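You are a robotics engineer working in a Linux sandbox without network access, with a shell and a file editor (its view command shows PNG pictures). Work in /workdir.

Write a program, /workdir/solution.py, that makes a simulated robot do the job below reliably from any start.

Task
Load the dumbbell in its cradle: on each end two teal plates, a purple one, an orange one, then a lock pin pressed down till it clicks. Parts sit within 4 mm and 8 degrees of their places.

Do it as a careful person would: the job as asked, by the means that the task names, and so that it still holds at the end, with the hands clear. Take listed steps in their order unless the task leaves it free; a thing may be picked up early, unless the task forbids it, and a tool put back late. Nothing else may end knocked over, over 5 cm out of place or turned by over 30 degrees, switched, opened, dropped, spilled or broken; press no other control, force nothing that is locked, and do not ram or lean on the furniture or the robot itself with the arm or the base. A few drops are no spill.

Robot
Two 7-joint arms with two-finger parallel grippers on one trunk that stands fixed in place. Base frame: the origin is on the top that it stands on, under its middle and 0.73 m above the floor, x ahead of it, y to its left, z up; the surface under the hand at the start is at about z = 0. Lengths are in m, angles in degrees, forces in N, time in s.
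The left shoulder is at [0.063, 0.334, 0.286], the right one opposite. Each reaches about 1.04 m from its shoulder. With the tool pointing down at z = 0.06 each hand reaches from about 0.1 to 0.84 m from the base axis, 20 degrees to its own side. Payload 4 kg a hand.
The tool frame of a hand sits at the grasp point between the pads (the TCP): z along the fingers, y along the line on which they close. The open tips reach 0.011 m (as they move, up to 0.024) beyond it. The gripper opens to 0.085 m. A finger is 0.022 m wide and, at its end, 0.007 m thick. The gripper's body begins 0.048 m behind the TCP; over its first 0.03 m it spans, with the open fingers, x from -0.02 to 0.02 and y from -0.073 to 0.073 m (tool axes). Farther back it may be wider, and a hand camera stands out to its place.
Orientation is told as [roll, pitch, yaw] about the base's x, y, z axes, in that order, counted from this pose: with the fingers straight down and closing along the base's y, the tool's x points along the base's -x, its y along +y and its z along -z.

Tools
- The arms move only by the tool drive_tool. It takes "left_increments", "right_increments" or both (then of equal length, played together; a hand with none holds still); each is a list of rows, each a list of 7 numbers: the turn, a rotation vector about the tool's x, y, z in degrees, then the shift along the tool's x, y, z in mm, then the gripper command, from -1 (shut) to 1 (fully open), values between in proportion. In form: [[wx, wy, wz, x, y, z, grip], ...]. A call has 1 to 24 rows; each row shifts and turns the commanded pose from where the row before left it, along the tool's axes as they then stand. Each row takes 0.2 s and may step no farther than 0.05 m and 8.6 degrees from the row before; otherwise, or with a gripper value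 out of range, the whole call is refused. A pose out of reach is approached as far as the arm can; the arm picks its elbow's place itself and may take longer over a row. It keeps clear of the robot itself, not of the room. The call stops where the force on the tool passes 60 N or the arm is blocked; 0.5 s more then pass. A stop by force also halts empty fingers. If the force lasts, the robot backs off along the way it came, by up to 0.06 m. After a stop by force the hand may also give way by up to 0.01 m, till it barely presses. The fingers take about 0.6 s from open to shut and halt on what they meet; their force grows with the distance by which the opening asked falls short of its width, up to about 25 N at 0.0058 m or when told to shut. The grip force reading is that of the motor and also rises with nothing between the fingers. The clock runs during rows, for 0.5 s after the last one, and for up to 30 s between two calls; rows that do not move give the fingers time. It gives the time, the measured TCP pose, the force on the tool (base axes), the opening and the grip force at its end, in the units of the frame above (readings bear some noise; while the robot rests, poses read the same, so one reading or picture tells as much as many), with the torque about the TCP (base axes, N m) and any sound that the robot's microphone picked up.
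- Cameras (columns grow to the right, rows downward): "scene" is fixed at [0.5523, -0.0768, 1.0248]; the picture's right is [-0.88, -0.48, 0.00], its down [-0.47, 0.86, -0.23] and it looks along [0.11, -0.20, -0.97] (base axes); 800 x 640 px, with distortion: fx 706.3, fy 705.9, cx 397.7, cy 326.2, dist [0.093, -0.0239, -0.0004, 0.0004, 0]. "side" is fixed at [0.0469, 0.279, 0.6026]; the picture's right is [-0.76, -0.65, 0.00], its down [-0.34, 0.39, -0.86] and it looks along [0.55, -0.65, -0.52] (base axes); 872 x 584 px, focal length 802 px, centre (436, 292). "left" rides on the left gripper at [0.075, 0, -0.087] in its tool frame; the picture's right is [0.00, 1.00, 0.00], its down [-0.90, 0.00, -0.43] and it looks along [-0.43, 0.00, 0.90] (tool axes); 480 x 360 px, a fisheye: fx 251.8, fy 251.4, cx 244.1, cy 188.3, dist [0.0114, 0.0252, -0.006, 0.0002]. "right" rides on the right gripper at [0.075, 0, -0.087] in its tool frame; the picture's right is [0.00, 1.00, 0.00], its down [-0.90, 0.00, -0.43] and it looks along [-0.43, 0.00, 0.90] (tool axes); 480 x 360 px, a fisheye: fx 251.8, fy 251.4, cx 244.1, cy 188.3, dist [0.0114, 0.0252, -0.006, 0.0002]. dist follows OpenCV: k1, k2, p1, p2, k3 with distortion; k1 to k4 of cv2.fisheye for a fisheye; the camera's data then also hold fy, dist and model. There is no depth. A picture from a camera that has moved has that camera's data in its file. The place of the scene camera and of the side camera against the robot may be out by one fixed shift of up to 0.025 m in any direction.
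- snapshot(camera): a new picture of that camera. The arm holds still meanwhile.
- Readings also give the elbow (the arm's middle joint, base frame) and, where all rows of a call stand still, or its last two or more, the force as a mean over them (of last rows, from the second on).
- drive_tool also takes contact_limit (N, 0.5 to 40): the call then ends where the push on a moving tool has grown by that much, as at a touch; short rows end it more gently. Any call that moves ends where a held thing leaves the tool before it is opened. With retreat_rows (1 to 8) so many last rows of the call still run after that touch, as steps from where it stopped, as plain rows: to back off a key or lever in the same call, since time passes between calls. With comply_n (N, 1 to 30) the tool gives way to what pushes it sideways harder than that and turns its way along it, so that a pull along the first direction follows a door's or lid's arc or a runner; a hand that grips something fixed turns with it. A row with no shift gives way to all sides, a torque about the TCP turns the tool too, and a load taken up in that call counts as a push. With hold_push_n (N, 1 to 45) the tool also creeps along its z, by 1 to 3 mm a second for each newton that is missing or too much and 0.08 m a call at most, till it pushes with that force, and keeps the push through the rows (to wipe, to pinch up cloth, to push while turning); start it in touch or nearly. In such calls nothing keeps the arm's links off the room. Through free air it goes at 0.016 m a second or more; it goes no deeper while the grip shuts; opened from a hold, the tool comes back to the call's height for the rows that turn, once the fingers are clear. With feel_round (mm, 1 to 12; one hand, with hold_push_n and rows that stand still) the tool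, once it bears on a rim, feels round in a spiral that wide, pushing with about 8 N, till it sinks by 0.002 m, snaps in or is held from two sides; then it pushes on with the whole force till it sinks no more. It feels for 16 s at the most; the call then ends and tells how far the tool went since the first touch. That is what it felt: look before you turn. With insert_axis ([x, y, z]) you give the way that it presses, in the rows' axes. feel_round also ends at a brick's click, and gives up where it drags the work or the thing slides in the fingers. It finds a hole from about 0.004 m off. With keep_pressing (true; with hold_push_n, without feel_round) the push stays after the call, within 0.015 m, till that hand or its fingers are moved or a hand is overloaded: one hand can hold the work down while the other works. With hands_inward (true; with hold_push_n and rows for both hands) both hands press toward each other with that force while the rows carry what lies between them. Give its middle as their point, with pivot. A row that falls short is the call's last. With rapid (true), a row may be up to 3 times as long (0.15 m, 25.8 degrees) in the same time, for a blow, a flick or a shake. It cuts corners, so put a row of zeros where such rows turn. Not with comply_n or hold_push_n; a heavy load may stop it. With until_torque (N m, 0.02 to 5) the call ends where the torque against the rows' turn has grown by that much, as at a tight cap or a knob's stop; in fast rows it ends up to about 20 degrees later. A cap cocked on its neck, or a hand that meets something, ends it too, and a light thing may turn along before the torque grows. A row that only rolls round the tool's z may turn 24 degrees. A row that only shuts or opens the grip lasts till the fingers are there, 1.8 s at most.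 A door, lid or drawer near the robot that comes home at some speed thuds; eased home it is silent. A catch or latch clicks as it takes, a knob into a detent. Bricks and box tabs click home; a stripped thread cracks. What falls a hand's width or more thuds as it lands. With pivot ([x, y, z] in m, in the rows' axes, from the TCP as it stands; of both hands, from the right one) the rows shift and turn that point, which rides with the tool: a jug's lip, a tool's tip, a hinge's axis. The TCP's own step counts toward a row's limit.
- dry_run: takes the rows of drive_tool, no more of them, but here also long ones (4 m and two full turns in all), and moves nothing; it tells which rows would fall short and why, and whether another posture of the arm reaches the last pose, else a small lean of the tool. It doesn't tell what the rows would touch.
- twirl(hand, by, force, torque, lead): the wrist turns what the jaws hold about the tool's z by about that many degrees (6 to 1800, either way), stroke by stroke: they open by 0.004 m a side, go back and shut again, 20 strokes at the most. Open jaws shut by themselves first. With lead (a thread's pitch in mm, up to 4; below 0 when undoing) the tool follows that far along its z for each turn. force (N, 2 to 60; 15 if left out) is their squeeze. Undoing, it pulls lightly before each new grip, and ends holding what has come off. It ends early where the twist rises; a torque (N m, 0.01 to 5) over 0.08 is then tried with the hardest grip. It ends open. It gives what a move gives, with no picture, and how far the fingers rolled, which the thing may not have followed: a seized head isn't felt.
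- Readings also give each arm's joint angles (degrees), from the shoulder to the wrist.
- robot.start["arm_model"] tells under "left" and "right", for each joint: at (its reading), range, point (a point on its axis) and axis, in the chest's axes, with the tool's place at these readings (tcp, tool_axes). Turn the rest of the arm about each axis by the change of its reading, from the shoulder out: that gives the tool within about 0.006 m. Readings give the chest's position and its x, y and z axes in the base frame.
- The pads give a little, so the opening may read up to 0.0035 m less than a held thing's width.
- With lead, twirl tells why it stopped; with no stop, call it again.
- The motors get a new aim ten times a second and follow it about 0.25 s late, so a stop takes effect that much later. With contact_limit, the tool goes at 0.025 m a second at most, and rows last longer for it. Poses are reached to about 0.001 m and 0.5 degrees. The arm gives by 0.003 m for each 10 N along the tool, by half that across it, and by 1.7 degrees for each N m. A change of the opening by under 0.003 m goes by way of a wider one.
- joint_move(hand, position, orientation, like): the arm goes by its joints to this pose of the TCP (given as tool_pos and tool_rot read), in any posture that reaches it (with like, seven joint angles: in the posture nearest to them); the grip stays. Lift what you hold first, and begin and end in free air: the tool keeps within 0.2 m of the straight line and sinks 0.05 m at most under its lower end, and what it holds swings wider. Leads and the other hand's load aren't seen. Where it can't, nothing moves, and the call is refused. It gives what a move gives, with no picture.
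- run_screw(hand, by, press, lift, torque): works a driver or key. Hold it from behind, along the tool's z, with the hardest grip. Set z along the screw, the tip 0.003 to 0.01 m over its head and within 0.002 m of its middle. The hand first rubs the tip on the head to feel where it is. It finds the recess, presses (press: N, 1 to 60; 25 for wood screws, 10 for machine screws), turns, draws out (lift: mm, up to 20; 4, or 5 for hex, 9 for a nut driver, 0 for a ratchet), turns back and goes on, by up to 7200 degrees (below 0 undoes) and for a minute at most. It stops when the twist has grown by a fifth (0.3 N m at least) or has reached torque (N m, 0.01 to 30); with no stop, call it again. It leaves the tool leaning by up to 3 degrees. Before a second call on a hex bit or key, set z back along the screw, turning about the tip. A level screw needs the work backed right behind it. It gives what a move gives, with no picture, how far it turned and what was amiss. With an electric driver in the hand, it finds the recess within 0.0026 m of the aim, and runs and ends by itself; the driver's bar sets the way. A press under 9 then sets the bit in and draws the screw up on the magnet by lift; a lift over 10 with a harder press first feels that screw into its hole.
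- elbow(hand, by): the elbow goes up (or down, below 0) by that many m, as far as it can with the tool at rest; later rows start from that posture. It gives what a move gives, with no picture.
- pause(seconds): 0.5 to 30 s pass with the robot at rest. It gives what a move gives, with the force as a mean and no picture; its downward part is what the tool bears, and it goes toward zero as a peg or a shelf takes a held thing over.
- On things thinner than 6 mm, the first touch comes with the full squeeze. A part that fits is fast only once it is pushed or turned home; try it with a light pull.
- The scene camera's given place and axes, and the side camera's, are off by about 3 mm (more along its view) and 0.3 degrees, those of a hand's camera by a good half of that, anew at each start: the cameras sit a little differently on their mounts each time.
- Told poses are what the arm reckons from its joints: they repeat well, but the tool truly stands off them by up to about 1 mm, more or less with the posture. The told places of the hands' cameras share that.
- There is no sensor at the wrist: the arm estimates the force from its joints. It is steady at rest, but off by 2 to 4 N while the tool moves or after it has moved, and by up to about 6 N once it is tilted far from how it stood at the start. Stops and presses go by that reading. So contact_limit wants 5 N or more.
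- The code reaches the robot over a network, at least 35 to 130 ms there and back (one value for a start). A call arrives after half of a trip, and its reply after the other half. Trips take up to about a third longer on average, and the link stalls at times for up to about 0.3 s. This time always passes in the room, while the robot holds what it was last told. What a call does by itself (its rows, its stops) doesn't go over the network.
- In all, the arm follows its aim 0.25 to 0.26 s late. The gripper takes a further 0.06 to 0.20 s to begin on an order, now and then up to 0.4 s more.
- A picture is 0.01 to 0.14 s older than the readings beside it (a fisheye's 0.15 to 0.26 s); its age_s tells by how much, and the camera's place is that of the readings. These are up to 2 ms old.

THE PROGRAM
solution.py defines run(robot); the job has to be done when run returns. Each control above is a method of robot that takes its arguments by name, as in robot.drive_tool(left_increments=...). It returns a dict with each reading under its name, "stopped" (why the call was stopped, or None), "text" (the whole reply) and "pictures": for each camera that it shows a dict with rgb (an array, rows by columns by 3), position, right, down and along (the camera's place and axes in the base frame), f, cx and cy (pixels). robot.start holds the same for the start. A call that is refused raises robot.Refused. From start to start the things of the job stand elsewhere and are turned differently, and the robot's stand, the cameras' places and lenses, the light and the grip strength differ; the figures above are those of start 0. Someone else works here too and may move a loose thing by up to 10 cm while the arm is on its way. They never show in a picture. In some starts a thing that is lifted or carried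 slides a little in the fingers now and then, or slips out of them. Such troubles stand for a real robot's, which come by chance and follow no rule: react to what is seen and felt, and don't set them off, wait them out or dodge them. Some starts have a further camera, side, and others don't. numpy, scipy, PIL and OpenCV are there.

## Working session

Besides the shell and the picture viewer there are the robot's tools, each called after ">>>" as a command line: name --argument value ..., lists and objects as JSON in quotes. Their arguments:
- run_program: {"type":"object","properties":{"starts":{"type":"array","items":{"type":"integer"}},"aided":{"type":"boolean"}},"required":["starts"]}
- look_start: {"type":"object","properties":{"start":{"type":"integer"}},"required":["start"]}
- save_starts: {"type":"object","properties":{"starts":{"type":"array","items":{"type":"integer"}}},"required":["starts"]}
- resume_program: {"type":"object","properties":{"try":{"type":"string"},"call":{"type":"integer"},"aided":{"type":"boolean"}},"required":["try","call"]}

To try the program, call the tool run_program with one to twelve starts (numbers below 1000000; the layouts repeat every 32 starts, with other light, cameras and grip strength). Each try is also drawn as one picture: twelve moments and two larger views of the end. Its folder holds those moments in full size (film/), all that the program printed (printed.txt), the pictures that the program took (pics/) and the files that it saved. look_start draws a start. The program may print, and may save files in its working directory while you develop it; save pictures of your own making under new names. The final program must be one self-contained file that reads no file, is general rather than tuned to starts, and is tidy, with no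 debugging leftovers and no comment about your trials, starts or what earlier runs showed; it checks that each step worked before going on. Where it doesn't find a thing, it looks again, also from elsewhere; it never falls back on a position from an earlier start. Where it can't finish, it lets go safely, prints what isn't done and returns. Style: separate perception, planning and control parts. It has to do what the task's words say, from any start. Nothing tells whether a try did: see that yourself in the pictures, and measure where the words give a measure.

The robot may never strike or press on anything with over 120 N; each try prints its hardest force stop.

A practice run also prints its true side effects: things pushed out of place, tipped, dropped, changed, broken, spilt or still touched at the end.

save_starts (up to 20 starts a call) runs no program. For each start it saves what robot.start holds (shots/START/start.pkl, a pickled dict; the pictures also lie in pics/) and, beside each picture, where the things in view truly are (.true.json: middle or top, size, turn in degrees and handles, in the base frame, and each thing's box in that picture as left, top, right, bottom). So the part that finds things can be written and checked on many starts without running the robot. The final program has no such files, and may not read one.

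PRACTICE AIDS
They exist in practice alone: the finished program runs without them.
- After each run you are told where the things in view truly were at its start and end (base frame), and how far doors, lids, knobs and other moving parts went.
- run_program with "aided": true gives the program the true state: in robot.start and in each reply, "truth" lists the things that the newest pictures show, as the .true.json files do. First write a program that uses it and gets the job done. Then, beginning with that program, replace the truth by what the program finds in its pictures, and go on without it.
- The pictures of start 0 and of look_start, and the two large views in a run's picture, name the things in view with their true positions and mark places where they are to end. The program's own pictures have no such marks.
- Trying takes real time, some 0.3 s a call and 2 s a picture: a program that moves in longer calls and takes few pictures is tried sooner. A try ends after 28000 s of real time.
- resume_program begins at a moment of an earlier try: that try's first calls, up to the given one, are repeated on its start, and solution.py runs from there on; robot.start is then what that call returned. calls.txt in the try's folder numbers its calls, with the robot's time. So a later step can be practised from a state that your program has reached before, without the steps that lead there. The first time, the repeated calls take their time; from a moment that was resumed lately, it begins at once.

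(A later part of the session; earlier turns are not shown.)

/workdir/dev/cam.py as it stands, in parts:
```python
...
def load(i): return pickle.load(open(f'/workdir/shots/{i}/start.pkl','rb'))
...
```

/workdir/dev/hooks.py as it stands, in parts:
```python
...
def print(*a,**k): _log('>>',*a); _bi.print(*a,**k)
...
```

```bash
cd /workdir; cat src/56_agenda.py src/47_dumbbell.py src/20_shapes.py
```

```text
# ======================================================================================
# Planning, part 4: what to do next
# ======================================================================================

MARGINS = (2.5 * MM, 1.2 * MM, 0.0)


class Agenda:
    """Chooses the next step from the state of the scene."""

    def __init__(self, reach, scene):
        self.reach, self.scene = reach, scene
        self.rack_homes = []
        self.steps_taken = self.setbacks = self.setbacks_in_a_row = 0
        self._random = np.random.default_rng(0)

    def planner(self, margin=MARGINS[0]):
        things = itertools.chain(self.scene.things, *map(self.scene.backdrops, self.scene.of("cradle")))
        return Planner(self.reach, things, margin, lambda: min(self.setbacks, 3) * self._random.random())

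    def next_step(self):
        """The first step that can be done, with as wide a margin as possible; None if there is none."""
        self.steps_taken += 1
        planners = [self.planner(margin) for margin in MARGINS]
        sources = (self._freeing, self._options) if self.setbacks_in_a_row % 3 == 2 else (self._options, self._freeing)
        return next(filter(None, (step for source in sources for planner in planners for step in source(planner))), None)

    def way_back(self, thing, grasp, origin):
        """Where to put a held thing that cannot go on, standing or lying as it did at its origin."""
        before = thing.at(origin)
        spots = self._free_spots(thing, origin[2, 3] - before.skin[:, 2].min())
        berths = self._free_blocks(thing) if thing.kind == "pin" and is_upright(before) else []
        berths += [] if self.scene.rack_of(before) else [bench_berth([origin])]
        berths += [bench_berth([pose(spot, origin[:3, :3])]) for spot in spots]
        plans = (self.planner(margin).transfer(thing, berth, grasp) for berth in berths for margin in MARGINS)
        return next(filter(None, plans), None)

    def note_haul(self, rack):
        """Remembers where a rack stood before it was first hauled."""
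        if all(rack is not self._rack_from(home) for home in self.rack_homes):
            self.rack_homes.append(rack.frame)

    def undone(self):
        """What is still to do, in words."""
        if not (self.scene.of("cradle") and self.scene.of("bar")):
            return ["the bar or its cradle was not found, so nothing could be checked"]
        dumbbell = Dumbbell(self.scene)
        left = [] if dumbbell.seated else ["the bar is not seated in the cradle"]
        for end, name in ENDS.items():
            if lacking := LOADING_ORDER[len(dumbbell.plates(end)):]:
                left.append(f"the {name} end lacks plates ({', '.join(lacking)})")
            if not dumbbell.in_order(end) or not dumbbell.is_tight(end):
                left.append(f"the plates on the {name} end are not in their places")
            if not dumbbell.is_locked(end):
                left.append(f"the {name} end is not locked")
        return left + ["a rack is not back in its place" for _ in self._strayed_racks()]

    def _options(self, planner):
        dumbbell = Dumbbell(self.scene)
        if not all(map(dumbbell.in_order, ENDS)):
            return
        for end in ENDS:
            if not dumbbell.is_tight(end):
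                yield planner.shove(dumbbell, end)
                return
        loose_pins = [pin for pin in self.scene.of("pin") if pin not in map(dumbbell.pin, ENDS)]
        fewest = min(len(dumbbell.plates(end)) for end in ENDS)
        if fewest < len(LOADING_ORDER):
            for pin in loose_pins:
                if (np.abs(apply(inverse(dumbbell.cradle.frame), pin.position)[:2]) < (0.165, 0.075)).all():
                    yield from self._parking(planner, pin)
            if dumbbell.seated:
                yield from self._clearing_for(self._loading, planner, loose_pins)
            else:
                yield from self._clearing_for(self._seating, planner, loose_pins)
            return
        for end, pin in itertools.product(ENDS, loose_pins):
            if not dumbbell.pin(end) and is_upright(pin):
                yield planner.transfer(pin, hole_berth(dumbbell.bar, end))
        for pin in loose_pins:
            yield from self._parking(planner, pin)
        for end in ENDS:
            if dumbbell.pin(end) and not dumbbell.is_locked(end):
                yield planner.press(dumbbell, end)
        for rack, home in self._strayed_racks():
            yield planner.haul(rack, self.scene.riders(rack), home[:3, 3] - rack.position)

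    def _clearing_for(self, options, planner, pins):
        """The options; failing those, the parking of a pin that stands in their way."""
        yield from options(planner)
        for gone in (*([pin] for pin in pins), pins):
            if any(options(planner.supposing(gone))):
                for pin in gone:
                    yield from self._parking(planner, pin)

    def _seating(self, planner):
        """The bar into the cradle: a quarter turn at a time if it is rolled, by way of a freer place if hemmed in."""
        dumbbell = Dumbbell(self.scene)
        bar, berths = dumbbell.bar, [cradle_berth(dumbbell.cradle)]
        if dumbbell.roll > (100 if dumbbell.in_cradle else 30):
            berths.append(cradle_berth(dumbbell.cradle, (-90, 90)))
        for berth in berths:
            yield planner.transfer(bar, berth)
        level = turn(np.cross(Z, bar.axis), 90 - angle_between(bar.axis, Z)) @ bar.frame[:3, :3]
        for spot, yaw in itertools.product(self._free_spots(bar, COLLAR_RADIUS), range(0, 360, 45)):
            moved = bar.at(pose(spot, turn(Z, yaw - bearing(bar.axis)) @ level))
            aside = planner.transfer(bar, bench_berth([moved.frame]))
            if aside and any(planner.supposing([bar], [moved]).transfer(moved, berth) for berth in berths):
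                yield aside

    def _loading(self, planner):
        """The next plate onto the lighter end; if it cannot go there at once, it is first put handier."""
        dumbbell = Dumbbell(self.scene)
        end = min(ENDS, key=lambda end: len(dumbbell.plates(end)))
        index = len(dumbbell.plates(end))
        berth = sleeve_berth(dumbbell.bar, end, index)
        entry = berth.frame(berth.seats[0], berth.lead)[:3, 3]
        plates = sorted((plate for plate in self.scene.of(LOADING_ORDER[index]) if plate not in dumbbell.parts()),
                        key=lambda plate: np.linalg.norm(plate.position - entry))
        for plate in plates:
            yield planner.transfer(plate, berth)
            if not self.scene.rack_of(plate) and planner.is_grippable(plate):
                yield from self._standing_up(planner, plate, berth)
        for plate in plates:
            if self.scene.rack_of(plate):
                yield from self._fetching(planner, self.scene.rack_of(plate), plate, berth)

    def _standing_up(self, planner, plate, berth):
        """A plate that fell badly is stood on its rim at a free spot, from where it can go to the berth."""
        for spot in self._free_spots(plate, PLATE_RADIUS[plate.kind]):
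            stood = [plate.at(pose(spot, turn(Z, yaw))) for yaw in range(0, 180, 30)]
            ways = [side * trial.axis for trial in stood for side in (1, -1)
                    if planner.supposing([plate], [trial]).transfer(trial, berth)]
            if ways:
                yield planner.transfer(plate, bench_berth(spun(spot, ways, 15)))

    def _fetching(self, planner, rack, plate, berth):
        """Hauls of a rack, shortest first, after which the plate is well within reach."""
        riders = self.scene.riders(rack)
        nearer = rack.axis * np.sign(rack.axis @ (self.reach.shoulder - rack.position))
        for spare, distance, skew in itertools.product((12 * MM, 3 * MM), np.arange(20, 131, 10) * MM, (0, -20, 20)):
            way = turn(Z, skew) @ nearer
            short = planner.supposing([rack, *riders], [thing.at(shifted(thing.frame, (distance - spare) * way))
                                                        for thing in (rack, *riders) if thing is not plate])
            moved = plate.at(shifted(plate.frame, (distance - spare) * way))
            if short.supposing(added=[moved]).transfer(moved, berth):
                yield planner.haul(rack, riders, distance * way)

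    def _parking(self, planner, pin):
        """The pin into the block of a rack; if it lies badly for that, to a free spot first."""
        if self.scene.rack_of(pin) or not planner.is_grippable(pin):
            return
        berths = self._free_blocks(pin)
        for berth in berths:
            yield planner.transfer(pin, berth)
        if not is_upright(pin):
            spot = self._free_spots(pin, PIN_RADIUS)[0]
            ways = [heading(degrees) for degrees in range(0, 360, 45)]
            for way in sorted(ways, key=lambda way: angle_between(way, pin.axis)):
                laid = pin.at(pose(spot, axes_along(way)))
                if any(planner.supposing([pin], [laid]).transfer(laid, berth) for berth in berths):
                    yield planner.transfer(pin, bench_berth(spun(spot, [way], 15)))

    def _freeing(self, planner):
        """Moves that give a loose part more room: it is carried clear, or else dragged or pushed out."""
        placed = Dumbbell(self.scene).parts()
        for part in self.scene.of(*PLATE_RADIUS, "pin"):
            if part in placed or self.scene.rack_of(part) or self._lies_free(planner, part):
                continue
            level = [heading(degrees) for degrees in range(0, 360, 30)]
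            postures = ([(PIN_RADIUS, level)] if part.kind == "pin" else
                        [(PLATE_RADIUS[part.kind], level), (PLATE_THICKNESS[part.kind] / 2, [Z, -Z])])
            for height, directions in postures:
                for spot in self._free_spots(part, height):
                    yield planner.transfer(part, bench_berth(spun(spot, directions, 15)))
            outward = self._free_spots(part, 0)[0] - part.position
            ways = sorted(map(heading, range(0, 360, 20)), key=lambda way: planner.chance() - way @ unit(outward))
            for way, distance in itertools.product(ways, (60 * MM, 40 * MM, 25 * MM)):
                moved = part.at(shifted(part.frame, distance * way))
                if planner.slides([part], distance * way) and planner.supposing([part], [moved]).is_grippable(moved):
                    yield planner.haul(part, [], distance * way) or planner.poke(part, distance * way)

    def _lies_free(self, planner, part):
        room = min(other.clearance(part.skin, 30 * MM) for other in self.scene.without(part))
        return room > 20 * MM and planner.is_grippable(part)

    def _free_blocks(self, pin):
        """The berths for the pin in the racks that carry no other pin, the nearest first."""
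        racks = [rack for rack in self.scene.of("rack")
                 if all(thing.kind != "pin" or thing is pin for thing in self.scene.riders(rack))]
        racks.sort(key=lambda rack: np.linalg.norm(rack.position - self.reach.shoulder))
        return [block_berth(rack) for rack in racks]

    def _free_spots(self, thing, height):
        """A few places over the bench, beside the cradle, that have much room round them."""
        spots = apply(self.scene.one("cradle").frame,
                      lattice((*range(-260, -179, 20), 180, 200), range(0, 121, 20), [height / MM]))
        room = [min(other.clearance(spot[None], 70 * MM) for other in self.scene.without(thing)) for spot in spots]
        chosen = []
        for spot in spots[np.argsort(0.02 * np.linalg.norm(spots - thing.position, axis=1) - room)]:
            if all(np.linalg.norm(spot - other) > 55 * MM for other in (thing.position, *chosen)):
                chosen.append(spot)
        return chosen[:3]

    def _rack_from(self, home):
        return min(self.scene.of("rack"), key=lambda rack: np.linalg.norm(rack.position - home[:3, 3]))

    def _strayed_racks(self):
        """The racks that were hauled away, each with the frame that it came from."""
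        for home in self.rack_homes:
            rack = self._rack_from(home)
            if np.linalg.norm(rack.position - home[:3, 3]) > 12 * MM:
                yield rack, pose(home[:3, 3], rack.frame[:3, :3])
class Dumbbell:
    """How far the dumbbell is put together, read from the scene."""

    def __init__(self, scene):
        self.scene, self.cradle, self.bar = scene, scene.one("cradle"), scene.one("bar")
        self.offset = apply(inverse(self.cradle.frame), self.bar.position) - SEAT_HEIGHT * Z
        self.roll = angle_between(self.bar.frame[:3, 2], Z)
        self.in_cradle = (np.abs(self.offset) < 12 * MM).all() and abs(self.bar.axis @ self.cradle.axis) > 0.99
        self.seated = self.in_cradle and self.roll < 8 and (np.abs(self.offset) < 3.5 * MM).all()

    def top_odds_by_height(self):
        """The notches take the bar only with its top up; upside down it stays high on them."""
        if not self.in_cradle or abs(wrapped(self.roll, 180)) > 10 or 3 * MM < self.offset[2] < 6.5 * MM:
            return 0
        return 10 if (self.offset[2] < 5 * MM) == (self.roll < 90) else -10

    def _local(self, thing):
        return apply(inverse(self.bar.frame), thing.position)

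    def plates(self, end):
        """The plates on this end, from the collar outwards."""
        places = {plate: self._local(plate) * [end, 1, 1] for plate in self.scene.of(*PLATE_RADIUS)}
        return sorted((plate for plate, (x, y, z) in places.items() if 0 < x < BAR_END and np.hypot(y, z) < 8 * MM),
                      key=lambda plate: places[plate][0])

    def in_order(self, end):
        colours = tuple(plate.kind for plate in self.plates(end))
        return colours == LOADING_ORDER[:len(colours)]

    def looseness(self, end):
        """How far the outermost plate stands off its place."""
        plates = self.plates(end)
        return end * self._local(plates[-1])[0] - plate_place(len(plates) - 1) if plates else 0.0

    def is_tight(self, end):
        holds_pin_up = self.pin(end) and self.pin_rise(end) > 12 * MM
        return self.looseness(end) < (0.8 if holds_pin_up else 2) * MM

    def _pin_offset(self, pin, end):
        return self._local(pin) - pin_mouth(end) - PIN_HEAD / 2 * Z

    def pin(self, end):
        """The pin that stands in this end's hole, if any."""
        return next((pin for pin in self.scene.of("pin") if is_upright(pin)
                     and (np.abs(self._pin_offset(pin, end)) < [5 * MM, 5 * MM, PIN_SHAFT]).all()), None)

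    def pin_rise(self, end):
        return self._pin_offset(self.pin(end), end)[2]

    def is_locked(self, end):
        return self.pin(end) in self.scene.clicked and self.pin_rise(end) < 2.5 * MM

    def parts(self):
        return [part for end in ENDS for part in (*self.plates(end), self.pin(end)) if part]

    def square_up(self):
        """Gives a seated bar the pose that the notches leave it, and centres the notches on it."""
        if self.seated:
            self.cradle.frame = self.cradle.frame @ pose([0, self.offset[1], 0])
            if self.bar.axis @ self.cradle.axis < 0:
                self.bar.frame = turned(self.bar.frame, Z, 180)
            displace([self.bar, *self.parts()], self._seat())

    def _seat(self):
        seat = self.cradle.frame @ pose([self.offset[0], 0, SEAT_HEIGHT])
        return seat if seat[:3, 0] @ self.bar.axis > 0 else turned(seat, Z, 180)

    def outer_parts(self):
        """The parts that show well: the pins, and the last plate on each end."""
        return [part for end in ENDS for part in (*self.plates(end)[-1:], self.pin(end)) if part]

    def refit(self, views, parts):
        """Refits the seated bar and some parts on it. Returns those that the views contradict."""
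        axes = self.bar.frame[:3, :3]
        verdicts = [self.scene.confirm(self.bar, views, leeway([1.5, 0.4, 0], 0, axes), [self._seat()], self.parts())]
        for part in parts:
            along = self._local(part)[0]
            if part.kind == "pin":
                guesses = [pose(pin_mouth(np.sign(along)) + (PIN_HEAD / 2 + rise) * Z, axes_along(-Z))
                           for rise in PIN_RISES]
                allowed = leeway([0.2, 0.2, 1], [1, 1, 0], axes)
            else:
                guesses, allowed = [pose([along, 0, -PLATE_SAG])], leeway([2, 0.1, 0], [0, 0.5, 0.5], axes)
            verdicts.append(self.scene.confirm(part, views, allowed, [self.bar.frame @ guess for guess in guesses]))
        return [thing for thing, verdict in zip([self.bar, *parts], verdicts) if verdict is False]
# ======================================================================================
# The shapes of the kit and of the gripper (sizes in mm, named lengths in m)
# ======================================================================================

ENDS = {-1: "near", 1: "far"}
LOADING_ORDER = ("teal", "teal", "purple", "orange")
PLATE_RADIUS = {"teal": 44.3 * MM, "purple": 34.6 * MM, "orange": 27.6 * MM}
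PLATE_THICKNESS = {"teal": 11.5 * MM, "purple": 9.9 * MM, "orange": 8.2 * MM}
BORE_RADIUS = 11 * MM
PLATE_SAG = 1 * MM                              # a plate's middle under the axis of its sleeve
SEAT_HEIGHT = 59 * MM                           # the bar's axis over the bench, in the cradle
COLLAR_FACE, PIN_HOLE, BAR_END = 54 * MM, 105.5 * MM, 123 * MM      # from the bar's middle
SLEEVE_RADIUS, HANDLE_RADIUS, COLLAR_RADIUS, BAR_BLOCK = 10 * MM, 13 * MM, 20 * MM, 28 * MM
PIN_HEAD, PIN_SHAFT, PIN_RADIUS, SHAFT_RADIUS = 16 * MM, 26 * MM, 9 * MM, 2.3 * MM
PIN_RISES = (0, 5 * MM, 17 * MM)                # a pin that is home, on its catch, on the rim of a loose plate
RACK_FLOOR, RACK_BLOCK = 10 * MM, 24 * MM
RACK_SLOTS = (-90, -45, 0, 45)
RACK_HOLE = np.array([90, 0, 38]) * MM
BACKDROP_SLOPE = 0.65


def plate_place(index):
    """How far from the bar's middle the middle of this plate belongs."""
    thicknesses = [PLATE_THICKNESS[colour] for colour in LOADING_ORDER[:index + 1]]
    return COLLAR_FACE + sum(thicknesses) - thicknesses[-1] / 2


def pin_mouth(end):
    """Where a pin enters this end of the bar, in the bar's frame."""
    return np.array([end * PIN_HOLE, 0, SLEEVE_RADIUS])


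def mirrored(values, side):
    return [side * value for value in values]


def plate_shape(colour):
    radius, half, bevel = PLATE_RADIUS[colour] / MM, PLATE_THICKNESS[colour] / MM / 2, 2
    return Shape([lathe([(-half, radius - bevel), (bevel - half, radius),
                         (half - bevel, radius), (half, radius - bevel)], colour)], bore=BORE_RADIUS)


def bar_shape():
    """x runs along the bar; z points out of the faces marked TOP."""
    key = [(-14, 14), (14, 14), (14, -6), (6, -14), (-6, -14), (-14, -6)]
    solids, spots = [lathe([(-32, 13), (32, 13)], "black", 24)], []
    for side in (-1, 1):
        solids += [prism(mirrored((32, 50), side), key, "steel"),
                   lathe([(side * 50, 20), (side * COLLAR_FACE / MM, 20)], "steel", 32),
                   lathe([(side * 54, 10), (side * 120, 10), (side * 122.5, 7.5)], "steel", 24)]
        spots += [Spot((side * PIN_HOLE / MM, 0, up * 9.8), up * Z, 2.9, "hole") for up in (-1, 1)]
    return Shape(solids, spots)


def pin_shape():
    """The origin is the middle of the head; x points to the tip."""
    half, tip = PIN_HEAD / MM / 2, (PIN_HEAD / 2 + PIN_SHAFT) / MM
    return Shape([lathe([(-half, 7.4), (1.4 - half, 8.9), (half, 8.9)], "red", 24),
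                  lathe([(half, 2.3), (tip - 2.5, 2.3), (tip, 1.2)], "steel", 12)])


def notched_post(xs, half_width, floor, seat, top, material):
    """Two cheeks and a sill round the notch that takes one of the bar's blocks."""
    solids = [box(xs, (-half_width, half_width), (floor, seat - 14), material)]
    for side in (-1, 1):
        cheek = [(6.5, seat - 14), (15.5, seat - 5), (half_width, seat - 5), (half_width, seat - 14)]
        horn = [(15.5, seat - 5), (15.5, top - 3), (18, top), (half_width, top), (half_width, seat - 5)]
        solids += [prism(xs, [(side * y, z) for y, z in part], material) for part in (cheek, horn)]
    return solids


def cradle_shape():
    solids = [box((-99, 99), (-54, 54), (0, 12), "black")]
    for side in (-1, 1):
        solids.append(box(mirrored((99, 121), side), (-11.5, 11.5), (0, 4), "black"))
        solids += notched_post(mirrored((34, 48), side), 30, 12, SEAT_HEIGHT / MM, 62, "black")
    return Shape(solids)


def rest_shape():
    solids = [box((-55, 55), (-30, 30), (3, 10), "wood")]
    for side in (-1, 1):
        solids += notched_post(mirrored((34, 48), side), 29, 10, 32, 37, "wood")
    return Shape(solids)


def rack_shape():
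    """x points to the block that holds a pin."""
    solids = [box((-110, 110), (-30, 30), (3, 10), "wood"), box((78, 102), (-12, 12), (10, 38), "wood")]
    for slot in RACK_SLOTS:
        solids += [box((slot + side * 6.5, slot + side * 11), (-27, 27), (10, 19), "wood") for side in (-1, 1)]
    return Shape(solids, [Spot(RACK_HOLE / MM, Z, 3.2, "hole")])


SHAPES = {"bar": bar_shape(), "pin": pin_shape(), "cradle": cradle_shape(), "rest": rest_shape(),
          "rack": rack_shape(), **{colour: plate_shape(colour) for colour in PLATE_RADIUS}}
# The room behind a line on the bench, in which the leaflet leans back.
BACKDROP = Shape([prism((-350, 350), [(0, 0), (-270 * BACKDROP_SLOPE, 270), (-360, 270), (-360, 0)])])
BENCH = Thing("bench", Shape([box((-2000, 2000), (-2000, 2000), (-400, 0))]), pose())


def make(kind, frame):
    return Thing(kind, SHAPES[kind], frame)


def name_of(thing):
    return f"{thing.kind} plate" if thing.kind in PLATE_RADIUS else thing.kind


def finger_reach(gap):
    """How far the finger tips stand beyond the TCP at this opening."""
    return np.sqrt(0.0575 ** 2 - (gap / 2 - 0.0055) ** 2) - 0.033


@functools.lru_cache(maxsize=None)
def gripper_shape(gap_mm):
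    """The fingers, their links and the gripper's body in the tool frame."""
    h, tip = gap_mm / 2, finger_reach(gap_mm * MM) / MM
    crank = (62 - 5 * (1 - gap_mm / 85) ** 2, -89.5 + 24 * (1 - gap_mm / 85))

    def link(width, side, *joints):
        angles = np.arange(8) * np.pi / 4
        return prism((-width, width), [(side * (y + 6.5 * np.cos(a)), z + 6.5 * np.sin(a))
                                       for y, z in joints for a in angles])

    solids = []
    for side in (-1, 1):
        solids += [box((-11, 11), mirrored((h, h + 7.5), side), (tip - 38, tip), "black"),
                   prism((-7.5, 7.5), [(side * (h + y), tip + z) for y, z in
                                       ((7, -1), (13, -4), (14.5, -40), (7, -40))]),
                   link(13.5, side, (h + 7.7, tip - 44.5), (h + 25.7, tip - 51)),
                   link(19.5, side, (h + 7.7, tip - 51), (13.2, -77.5)),
                   link(13.5, side, (h + 25.7, tip - 51), crank)]
    body = [box((-20, 20), (-24, 24), (-70, -50)), box((-19, 19), (-43, 43), (-140, -64)),
            box((-30, 30), (-38, 38), (-145, -66))]
    return Shape(solids + body)


def wrist_shape():
    """The camera, its bracket and the wrist in the tool frame."""
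    housing = [(x, y, z) for y in (-23, 23) for x, z in ((54, -95), (96, -75), (112, -108), (70, -128))]
    angles = np.arange(16) * np.pi / 8
    wrist = [(48 * np.cos(a), 48 * np.sin(a), z) for a in angles for z in (-125, -360)]
    bracket = box((30, 80), (-12, 12), (-150, -110))
    return Shape([Solid(np.array(housing) * MM), Solid(np.array(wrist) * MM), bracket], spacing=10 * MM)


WRIST = wrist_shape()
```

```bash
cd /workdir; cat src/45_scene.py
```

```text
# ======================================================================================
# Perception, part 3: what is where on the bench
# ======================================================================================

# The things of the job in the order in which they are looked for: how many there are, and
# the least rating and the least agreement with the outline at which one counts as found.
KIT = {"cradle": (1, 0.6, 0.3), "rack": (2, 0.75, 0.3), "teal": (4, 0.4, 0.5), "purple": (2, 0.35, 0.5),
       "orange": (2, 0.3, 0.45), "bar": (1, 0.6, 0.33), "rest": (1, 0.4, 0.58), "pin": (2, 0.45, 0.5)}
LEAST_OUTLINE = 12
# How near to the cradle's middle the leaflet may stand, and from where on the hand keeps out in any case.
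NEAREST_FOOT, FARTHEST_FOOT = pose(-42 * MM * Y), pose(-125 * MM * Y)


def darkness(views, others, centres, normals, step):
    """Summed over the views: how much darker each centre is than the surface a step to either side."""
    total = np.zeros(len(centres))
    for view in views:
        facing = np.clip(((unit(view.eye - centres) * normals).sum(1) - 0.3) / 0.4, 0, 1)
        seen = view.sees(centres, [*others, *view.blockers])
        left, middle, right = (View.sample(view.map("light"), view.project(centres + side * step))
                               for side in (-1, 0, 1))
        total += seen * facing * (np.clip(np.minimum(left, right) - middle, -0.05, 0.6) - 0.04)
    return total


def hole_roll(bar, views, others):
    """The least turn about its axis that brings the bar's pin holes to where the views show them.

    None if they show no holes.
    """
    rolls = np.arange(-180, 180, 3.0)
    ups = np.array([turn(bar.axis, roll) @ bar.frame[:3, 2] for roll in rolls])
    dark = sum(darkness(views, others, bar.position + end * PIN_HOLE * bar.axis + SLEEVE_RADIUS * ups,
                        ups, 6 * MM * bar.axis) for end in ENDS)
    dark = ndimage.gaussian_filter1d(dark + np.roll(dark, len(rolls) // 2), 2, mode="wrap")
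    return wrapped(rolls[dark.argmax()], 180) if dark.max() > 0.4 else None


def unevenness(bar, views, others):
    """How uneven the sides and the bottoms of the bar's blocks look.

    They are plain if the bar's frame is the right way up; if not, they show a chamfer or the lettering.
    """
    total = 0.0
    for view, end in itertools.product(views, ENDS):
        xs, side, bottom = end * np.linspace(36, 46, 8), np.linspace(-4, 12, 9), np.linspace(-4, 4, 7)
        for normal, face in ((Y, lattice(xs, [14], side)), (-Y, lattice(xs, [-14], side)),
                             (-Z, lattice(xs, bottom, [-14]))):
            points = apply(bar.frame, face)
            facing = unit(view.eye - points.mean(0)) @ bar.frame[:3, :3] @ normal
            seen = view.sees(points, [*others, *view.blockers])
            if facing > 0.6 and seen.mean() > 0.7:
                light = View.sample(view.map("light"), view.project(points[seen]))
                total += np.minimum(np.abs(light - np.median(light)), 0.2).mean() - 0.04
    return total


def read_direction(rack, views):
    """Turns the rack's frame round if the hole in its block shows at the other end."""
    ends = apply(rack.frame, RACK_HOLE * [[1, 1, 1], [-1, 1, 1]])
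    dark = darkness(views, [], ends, np.array([Z, Z]), 7 * MM * rack.frame[:3, 1])
    if dark[1] > dark[0] + 0.8:
        rack.frame = turned(rack.frame, Z, 180)


def leaflet_foot(view, cradle):
    """A line, in the cradle's frame, a little before the edge on which the bright leaflet stands."""
    lines = np.array([pose(y * MM * Y, turn(Z, yaw)) for y in range(-240, -62) for yaw in np.arange(-24, 24, 0.5)])
    placed = cradle.frame @ lines
    points = lattice(range(-200, 101, 6), (-3, 3), [0]) @ placed[:, :3, :3].transpose(0, 2, 1) + placed[:, None, :3, 3]
    light = View.sample(view.map("light"), view.project(points))
    steps = np.clip(light[:, 0::2] - light[:, 1::2], -0.05, 0.1).mean(1)
    best = (steps + 0.1 * lines[:, 1, 3]).argmax()
    return lines[best] @ pose(12 * MM * Y) if steps[best] > 0.06 else NEAREST_FOOT


def pocket(rack, slot, colour):
    """The frame of a plate that stands in this slot of the rack."""
    return rack.frame @ pose([slot * MM, 0, RACK_FLOOR + PLATE_RADIUS[colour]])


def is_upright(pin):
    return angle_between(pin.axis, -Z) < 30


def mated(first, second):
    """Whether one of the two passes through the other, or lies in its notches."""
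    pair = {"plate" if thing.kind in PLATE_RADIUS else thing.kind: thing for thing in (first, second)}
    if pair.keys() == {"rack", "pin"}:
        return (angle_between(pair["pin"].axis, -Z) < 20
                and np.hypot(*(apply(pair["rack"].frame, RACK_HOLE) - pair["pin"].position)[:2]) < 7 * MM)
    return "bar" in pair and len(pair) == 2 and "rack" not in pair


def usual_leeway(thing, shift, angle):
    """The freedom of a thing whose height is known already."""
    if thing.kind in ("cradle", "rack", "rest"):
        return leeway([shift, shift, 0], [0, 0, angle])
    if thing.kind == "bar":
        return leeway([shift, shift, 0.3], [0, 0.3, angle], axes_along(thing.axis))
    return leeway([shift, shift, 0.3], [1, 1, angle])


def displace(things, frame):
    """Moves the things as one, so that the first comes into the frame."""
    motion = frame @ np.linalg.inv(things[0].frame)
    for thing in things:
        thing.frame = motion @ thing.frame


class Scene:
    """The things found so far."""

    def __init__(self):
        self.things = []
        self.clicked = []               # the pins that were pressed home
        self.leaflet_foot = NEAREST_FOOT
        self.top_odds = {}              # for a bar: how much speaks for its frame being the right way up

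    def of(self, *kinds):
        return [thing for thing in self.things if thing.kind in kinds]

    def one(self, kind):
        return self.of(kind)[0]

    def without(self, *things):
        return [thing for thing in self.things if thing not in things]

    def forget(self, *things):
        self.things = self.without(*things)

    def missing(self):
        return [kind for kind, (count, _, _) in KIT.items() if len(self.of(kind)) < count]

    def backdrops(self, cradle):
        """The rooms behind the cradle that the hand keeps out of. They begin behind any part that has rolled there."""
        points = np.vstack([cradle.position, *(part.skin for part in self.of("pin", *PLATE_RADIUS))])
        for frame in (cradle.frame @ self.leaflet_foot, cradle.frame @ FARTHEST_FOOT):
            lead = (apply(inverse(frame), points) @ (Y + BACKDROP_SLOPE * Z)).min()
            yield Thing("backdrop", BACKDROP, frame @ pose(min(lead, 0) * Y))

    def confirm(self, thing, views, allowed=None, guesses=None, load=(), lenience=0.0):
        """Refits the thing, from its own frame or the best of some guesses; its load moves along.

        True if the views show it about there, False if they don't, None if it is out of their sight.
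        """
        allowed = usual_leeway(thing, 3, 4) if allowed is None else allowed
        others, found, least = self.without(thing), [], KIT[thing.kind][2] - lenience
        for frame in guesses or [thing.frame]:
            trial = thing.at(frame)
            fit([trial], views, [allowed], others)
            share, length = agreement(trial, views, others)
            if length >= LEAST_OUTLINE and share >= least:
                found.append(((share - 0.25) * length, trial.frame))
        if not found:
            share, length = agreement(thing, views, others)
            return None if length < LEAST_OUTLINE else bool(share >= least)
        displace([thing, *load], max(found, key=lambda entry: entry[0])[1])
        return True

    def confirm_held(self, thing, tool, views):
        """Refits a thing that is in the fingers, where it may have slid down or swung."""
        axes = axes_from(tool[:3, 1], Z)
        # A pin is too small to show its distance, and its head is dull in the shade of the fingers.
        sideways, lenience = (0.5, 0.25) if thing.kind == "pin" else (1.5, 0.15)
        guesses = [shifted(thing.frame, -slide * MM * axes[:, 1]) for slide in (0, 8, 16, 24)]
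        return self.confirm(thing, views, leeway([sideways, 6, 0.5], [0.5, 0.5, 5], axes), guesses, lenience=lenience)

    def examine_bar(self, views):
        """Refits the bar in all its freedoms. Returns whether it is clear by now where its top is."""
        bar = self.one("bar")
        others = self.without(bar)
        self.confirm(bar, views, leeway(4, [0, 3, 3], bar.frame[:3, :3]))
        roll = hole_roll(bar, views, others)
        if roll is None:
            return False
        bar.frame = turned(bar.frame, bar.axis, roll)
        both = [bar.at(turned(bar.frame, bar.axis, half)) for half in (0, 180)]
        for trial in both:
            fit([trial], views, [leeway(0.3, [10, 0, 0], trial.frame[:3, :3])], others, (4, 3, 2))
        odds = self.top_odds.get(bar, 0) + unevenness(both[1], views, others) - unevenness(both[0], views, others)
        odds += Dumbbell(self).top_odds_by_height()
        bar.frame, self.top_odds[bar] = both[int(odds < 0)].frame, abs(odds)
        return abs(odds) > 0.25

    def _overlaps(self, thing, depth=3.5 * MM):
        """Whether the thing would stand in the bench or in another thing."""
        points = thing.skin
        for other in self.without(thing):
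            distances = other.distances(points, MM)
            deep = (distances < -depth).any()
            wide = thing.kind != "pin" and (distances < -MM).sum() > len(points) / 12
            if (deep or wide) and not mated(thing, other):
                return True
            if other.kind == thing.kind and np.linalg.norm(other.position - thing.position) < 8 * MM:
                return True
        return points[:, 2].min() < -depth

    def _likely_places(self, kind):
        """Frames in which a thing of this kind would be at home."""
        racks, ends = self.of("rack"), list(itertools.product(self.of("bar"), ENDS))
        if kind == "pin":
            mouths = [apply(rack.frame, RACK_HOLE) for rack in racks]
            mouths += [apply(bar.frame, pin_mouth(end)) + rise * Z for bar, end in ends for rise in PIN_RISES]
            return [pose(mouth + PIN_HEAD / 2 * Z, axes_along(-Z)) for mouth in mouths]
        if kind in PLATE_RADIUS:
            return ([pocket(rack, slot, kind) for rack in racks for slot in RACK_SLOTS]
                    + [bar.frame @ pose([end * along, 0, -PLATE_SAG]) for bar, end in ends
                       for along in np.arange(plate_place(0), BAR_END, 6 * MM)])
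        if kind == "bar":
            return [shifted(cradle.frame, SEAT_HEIGHT * Z) for cradle in self.of("cradle")]
        return []

    def _fitted(self, kind, frame, views, at_home):
        """The thing fitted from this frame on, and how well it agrees with the views."""
        thing = make(kind, frame)
        if at_home or POSTURES[kind][2] is STANDING:
            allowed = usual_leeway(thing, 4, 4)
        else:
            allowed = leeway(5, [0, 4, 4], frame[:3, :3]) if kind == "bar" else leeway(5, 12)
        fit([thing], views, [allowed], self.things)
        if kind == "rack":
            read_direction(thing, views)
        if kind == "cradle" and thing.axis[0] < 0:
            thing.frame = turned(thing.frame, Z, 180)
        share, length = agreement(thing, views, self.things)
        possible = length >= LEAST_OUTLINE and not self._overlaps(thing)
        return thing, share * possible, (share - 0.5) * length if possible else -np.inf

    def _pin_variants(self, frame, search):
        """The same head with its shaft pointing in the likeliest directions."""
        frames = np.array([pose(frame[:3, 3], axes) for axes in attitudes((0, 30, -90, 90), 360, 15)])
        chosen = []
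        for variant in frames[np.argsort(-search.rate("pin", frames))]:
            if (len(chosen) < 6 and all(angle_between(variant[:3, 0], other[:3, 0]) > 35 for other in chosen)
                    and not self._overlaps(make("pin", variant), 7 * MM)):
                chosen.append(variant)
        return chosen or [frame]

    def _find(self, kind, views, search):
        count, least_rating, least_share = KIT[kind]
        for at_home in (True, False):
            wanted = count - len(self.of(kind))
            if not wanted:
                return
            if at_home:
                offers = [(frame, search.rate(kind, frame[None])[0]) for frame in self._likely_places(kind)]
            else:
                offers = [(frame, rating) for frame, rating in search.candidates(kind, 12)
                          if kind == "pin" or not self._overlaps(make(kind, frame), 7 * MM)][:wanted + 3]
            found = []
            for frame, rating in offers:
                if rating >= least_rating:
                    frames = self._pin_variants(frame, search) if kind == "pin" and not at_home else [frame]
                    thing, share, _ = max((self._fitted(kind, variant, views, at_home) for variant in frames),
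                                          key=lambda result: result[2])
                    found.append((share + rating / 2, share, thing))
            for _, share, thing in sorted(found, key=lambda entry: -entry[0]):
                if len(self.of(kind)) < count and share >= least_share and not self._overlaps(thing):
                    self.things.append(thing)
                    search.add(thing)

    def calibrate(self, views):
        """Corrects the camera's place by the things whose heights are known."""
        known = self.of("cradle", "rack") + [plate for plate in self.of(*PLATE_RADIUS) if self.rack_of(plate)]
        fit(known, views, [usual_leeway(thing, 3, 2) for thing in known], self.things, (5, 3, 2), leeway(2, 0.2))

    def rack_of(self, thing):
        """The rack in whose pocket or block the thing stands, if any."""
        for rack in self.of("rack") if thing.kind in ("pin", *PLATE_RADIUS) else ():
            homes = ([apply(rack.frame, RACK_HOLE) + PIN_HEAD / 2 * Z] if thing.kind == "pin" else
                     [pocket(rack, slot, thing.kind)[:3, 3] for slot in RACK_SLOTS])
            if np.linalg.norm(homes - thing.position, axis=1).min() < 8 * MM:
                return rack
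        return None

    def riders(self, rack):
        """The plates and pins that the rack carries."""
        return [thing for thing in self.of("pin", *PLATE_RADIUS)
                if (np.abs(apply(inverse(rack.frame), thing.position)) < rack.shape.high)[:2].all()]

    def update(self, views, low, high):
        """Drops the things that the views contradict, and looks for the missing ones in an area."""
        first = not self.things
        gone, fixed = [], self.of("cradle")
        if self.of("bar") and (dumbbell := Dumbbell(self)).seated:
            fixed += [dumbbell.bar, *dumbbell.parts()]
            gone += dumbbell.refit(views, dumbbell.outer_parts())
        gone += [thing for thing in self.without(*fixed) if self.confirm(thing, views) is False]
        self.forget(*gone)
        if not self.missing():
            return
        search = Search(views, low, high)
        for thing in self.things:
            search.add(thing)
        for kind in KIT:
            self._find(kind, views, search)
            if first and self.things and kind in ("cradle", "teal", "orange"):
                self.calibrate(views)
```

```bash
cd /workdir; for s in 32 40 41 46 49 50 51 53 57 61 62 63; do echo == $s; head -3 runs/018_start$s/calls.txt | cut -c1-200; done 2>/dev/null | head -20; cat dev/x_drop.py; python3 - <<'E'
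import pickle,glob
for s in range(32):
    st=pickle.load(open(f'/workdir/shots/{s}/start.pkl','rb'))
    print(s, [round(x) for x in st['right_joint angles']], [round(x,2) for x in st['right_tool_pos']], [round(x) for x in st['right_tool_rot']], '|', [round(x) for x in st['left_joint angles']], [round(x,2) for x in st['left_tool_pos']])
E
```

```text
== 32
1 3.9 s drive_tool
2 4.6 s drive_tool
3 6.8 s elbow
== 40
1 4.0 s drive_tool
2 6.3 s elbow
3 11.7 s drive_tool
== 41
1 3.4 s drive_tool
2 6.6 s drive_tool
3 6.6 s snapshot
== 46
1 3.7 s drive_tool
2 4.8 s drive_tool
3 7.7 s drive_tool
== 49
1 4.1 s drive_tool
2 5.0 s drive_tool
3 8.0 s drive_tool
# ---- emulated slip-outs (dev only) ----
_DROP={'left':None,'rng':np.random.default_rng(),'budget':{'bar':1,'plate':3,'pinbar':3,'pin':1},'p':{'bar':.5,'plate':.35,'pinbar':.7,'pin':.3}}
_t0=Worker._transfer
def _transfer_x(self,thing,grasp,placement):
    k='plate' if thing.kind in PLATE_RADIUS else 'pinbar' if thing.kind=='pin' and placement.berth.host.kind=='bar' else thing.kind
    rng=_DROP['rng'];_DROP.update(worker=self,kind=k)
    _DROP['left']=int(rng.integers(2,24 if k=='bar' else 36)) if _DROP['budget'][k] and rng.random()<_DROP['p'][k] else None
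    try: return _t0(self,thing,grasp,placement)
    finally: _DROP['left']=None
Worker._transfer=_transfer_x
_d0=Arm._drive
def _drive_x(self,poses,**o):
    k=_DROP['left']
    if k is None or not _DROP['worker'].taken or self.opening>0: return _d0(self,poses,**o)
    if len(poses)<=k:
        _DROP['left']-=len(poses);return _d0(self,poses,**o)
    _DROP['left']=None;_DROP['budget'][_DROP['kind']]-=1
    pre=max(0,k-10)
    if pre: _d0(self,poses[:pre],**o)
    batch=[self.aim,*(poses+poses[-1:]*3)[pre:k+3]];rows=[self._row(a,b) for a,b in zip(batch,batch[1:])]
    for r in rows[k-pre:]: r[6]=2*min(self.gap+.014,.085)/.085-1
    self.reply=self.robot.drive_tool(right_increments=rows,**o);self.aim=self.tool
    _log('>> DROP',_DROP['kind'],np.round(batch[k-pre][:3,3]*1e3).tolist())
    _d0(self,[self.aim]*4)
    return 'emulated slip'
Arm._drive=_drive_x
0 [10, 12, 44, 93, -9, 78, -145] [0.41, -0.49, 0.32] [0, 0, 0] | [33, 29, -12, 56, 6, 95, 137] [0.46, 0.0, 0.37]
1 [11, 22, 46, 91, -16, 74, -143] [0.47, -0.48, 0.28] [0, 0, 0] | [28, 32, -24, 54, 12, 96, 132] [0.46, -0.0, 0.37]
2 [-9, 2, 20, 96, -1, 82, -150] [0.35, -0.49, 0.35] [0, 0, 0] | [45, 32, 6, 50, -3, 97, 140] [0.46, -0.03, 0.37]
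3 [-27, 26, 21, 76, -9, 80, -132] [0.43, -0.65, 0.3] [0, 0, 0] | [31, 30, -16, 57, 8, 94, 135] [0.46, -0.0, 0.36]
4 [-2, 31, 39, 76, -19, 80, -139] [0.52, -0.54, 0.28] [0, 0, 0] | [38, 34, -12, 48, 6, 98, 134] [0.46, -0.04, 0.37]
5 [1, 6, 29, 94, -3, 81, -152] [0.38, -0.47, 0.34] [0, 0, 0] | [47, 38, 4, 41, -3, 102, 136] [0.45, -0.08, 0.37]
6 [-24, 22, 23, 76, -8, 83, -134] [0.43, -0.62, 0.33] [0, 0, 0] | [31, 43, -12, 46, 8, 92, 140] [0.54, -0.02, 0.3]
7 [-20, 28, 25, 78, -12, 76, -134] [0.46, -0.62, 0.27] [0, 0, 0] | [25, 39, -18, 51, 11, 91, 141] [0.54, 0.02, 0.31]
8 [27, 26, 65, 85, -23, 84, -142] [0.48, -0.44, 0.32] [0, 0, 0] | [25, 39, -16, 53, 10, 89, 142] [0.54, 0.02, 0.3]
9 [-8, 28, 37, 77, -17, 80, -136] [0.49, -0.58, 0.29] [0, 0, 0] | [46, 34, 6, 47, -4, 99, 138] [0.46, -0.05, 0.37]
10 [27, 22, 61, 98, -20, 72, -142] [0.45, -0.44, 0.26] [0, 0, 0] | [42, 32, 2, 52, -1, 97, 139] [0.46, -0.02, 0.37]
11 [9, 9, 41, 88, -6, 85, -148] [0.4, -0.49, 0.36] [0, 0, 0] | [44, 32, 6, 51, -3, 97, 140] [0.46, -0.03, 0.37]
12 [3, 13, 37, 97, -8, 72, -144] [0.4, -0.5, 0.29] [0, 0, 0] | [24, 38, -18, 53, 11, 90, 142] [0.54, 0.03, 0.31]
13 [3, 11, 34, 100, -6, 70, -148] [0.4, -0.48, 0.28] [0, 0, 0] | [46, 35, 6, 46, -4, 99, 138] [0.46, -0.05, 0.37]
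14 [48, 23, 88, 102, -23, 78, -134] [0.4, -0.43, 0.29] [0, 0, 0] | [38, 36, -15, 44, 9, 100, 131] [0.46, -0.06, 0.37]
15 [52, 21, 94, 93, -21, 88, -137] [0.4, -0.43, 0.36] [0, 0, 0] | [47, 34, 8, 48, -5, 99, 140] [0.46, -0.04, 0.37]
16 [22, 16, 54, 92, -13, 79, -146] [0.43, -0.46, 0.32] [0, 0, 0] | [22, 39, -22, 56, 14, 87, 140] [0.54, 0.03, 0.29]
17 [22, 14, 54, 89, -11, 83, -148] [0.43, -0.46, 0.34] [0, 0, 0] | [36, 33, -12, 50, 6, 98, 134] [0.46, -0.03, 0.37]
18 [-5, 24, 41, 77, -16, 84, -135] [0.46, -0.57, 0.32] [0, 0, 0] | [40, 46, 4, 39, -3, 94, 142] [0.54, -0.06, 0.29]
19 [15, 14, 48, 100, -11, 71, -145] [0.41, -0.48, 0.28] [0, 0, 0] | [28, 41, -16, 48, 10, 92, 141] [0.54, 0.0, 0.31]
20 [52, 20, 94, 97, -20, 84, -136] [0.39, -0.43, 0.34] [0, 0, 0] | [48, 37, 7, 42, -4, 101, 137] [0.45, -0.07, 0.37]
21 [51, 18, 94, 94, -18, 87, -136] [0.38, -0.45, 0.36] [0, 0, 0] | [37, 35, -14, 47, 8, 99, 132] [0.46, -0.04, 0.37]
22 [0, 12, 36, 88, -8, 82, -143] [0.41, -0.52, 0.34] [0, 0, 0] | [34, 30, -11, 55, 5, 96, 137] [0.46, -0.0, 0.37]
23 [9, 15, 44, 84, -10, 85, -145] [0.43, -0.5, 0.35] [0, 0, 0] | [44, 33, 3, 49, -1, 98, 138] [0.46, -0.04, 0.37]
24 [-4, 4, 27, 95, -1, 82, -149] [0.36, -0.49, 0.35] [0, 0, 0] | [40, 28, 2, 60, -1, 92, 142] [0.46, 0.01, 0.36]
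25 [0, 29, 42, 79, -19, 80, -139] [0.5, -0.54, 0.29] [0, 0, 0] | [31, 33, -22, 54, 12, 95, 132] [0.46, -0.02, 0.36]
26 [-18, 1, 11, 96, 0, 83, -151] [0.34, -0.48, 0.36] [0, 0, 0] | [38, 35, -14, 46, 8, 99, 132] [0.46, -0.05, 0.37]
27 [0, 19, 38, 93, -12, 72, -139] [0.43, -0.53, 0.28] [0, 0, 0] | [45, 32, 6, 50, -3, 97, 140] [0.46, -0.03, 0.37]
28 [46, 23, 89, 94, -23, 85, -135] [0.41, -0.43, 0.33] [0, 0, 0] | [44, 34, 3, 48, -2, 99, 138] [0.46, -0.04, 0.37]
29 [13, 18, 47, 92, -13, 76, -144] [0.44, -0.49, 0.3] [0, 0, 0] | [39, 44, 4, 42, -2, 94, 144] [0.54, -0.04, 0.3]
30 [9, 10, 41, 98, -7, 74, -147] [0.4, -0.48, 0.3] [0, 0, 0] | [38, 28, -2, 57, 1, 95, 140] [0.46, 0.01, 0.37]
31 [-6, 19, 38, 76, -12, 89, -138] [0.44, -0.56, 0.37] [0, 0, 0] | [46, 36, 4, 43, -2, 101, 136] [0.46, -0.07, 0.37]
```

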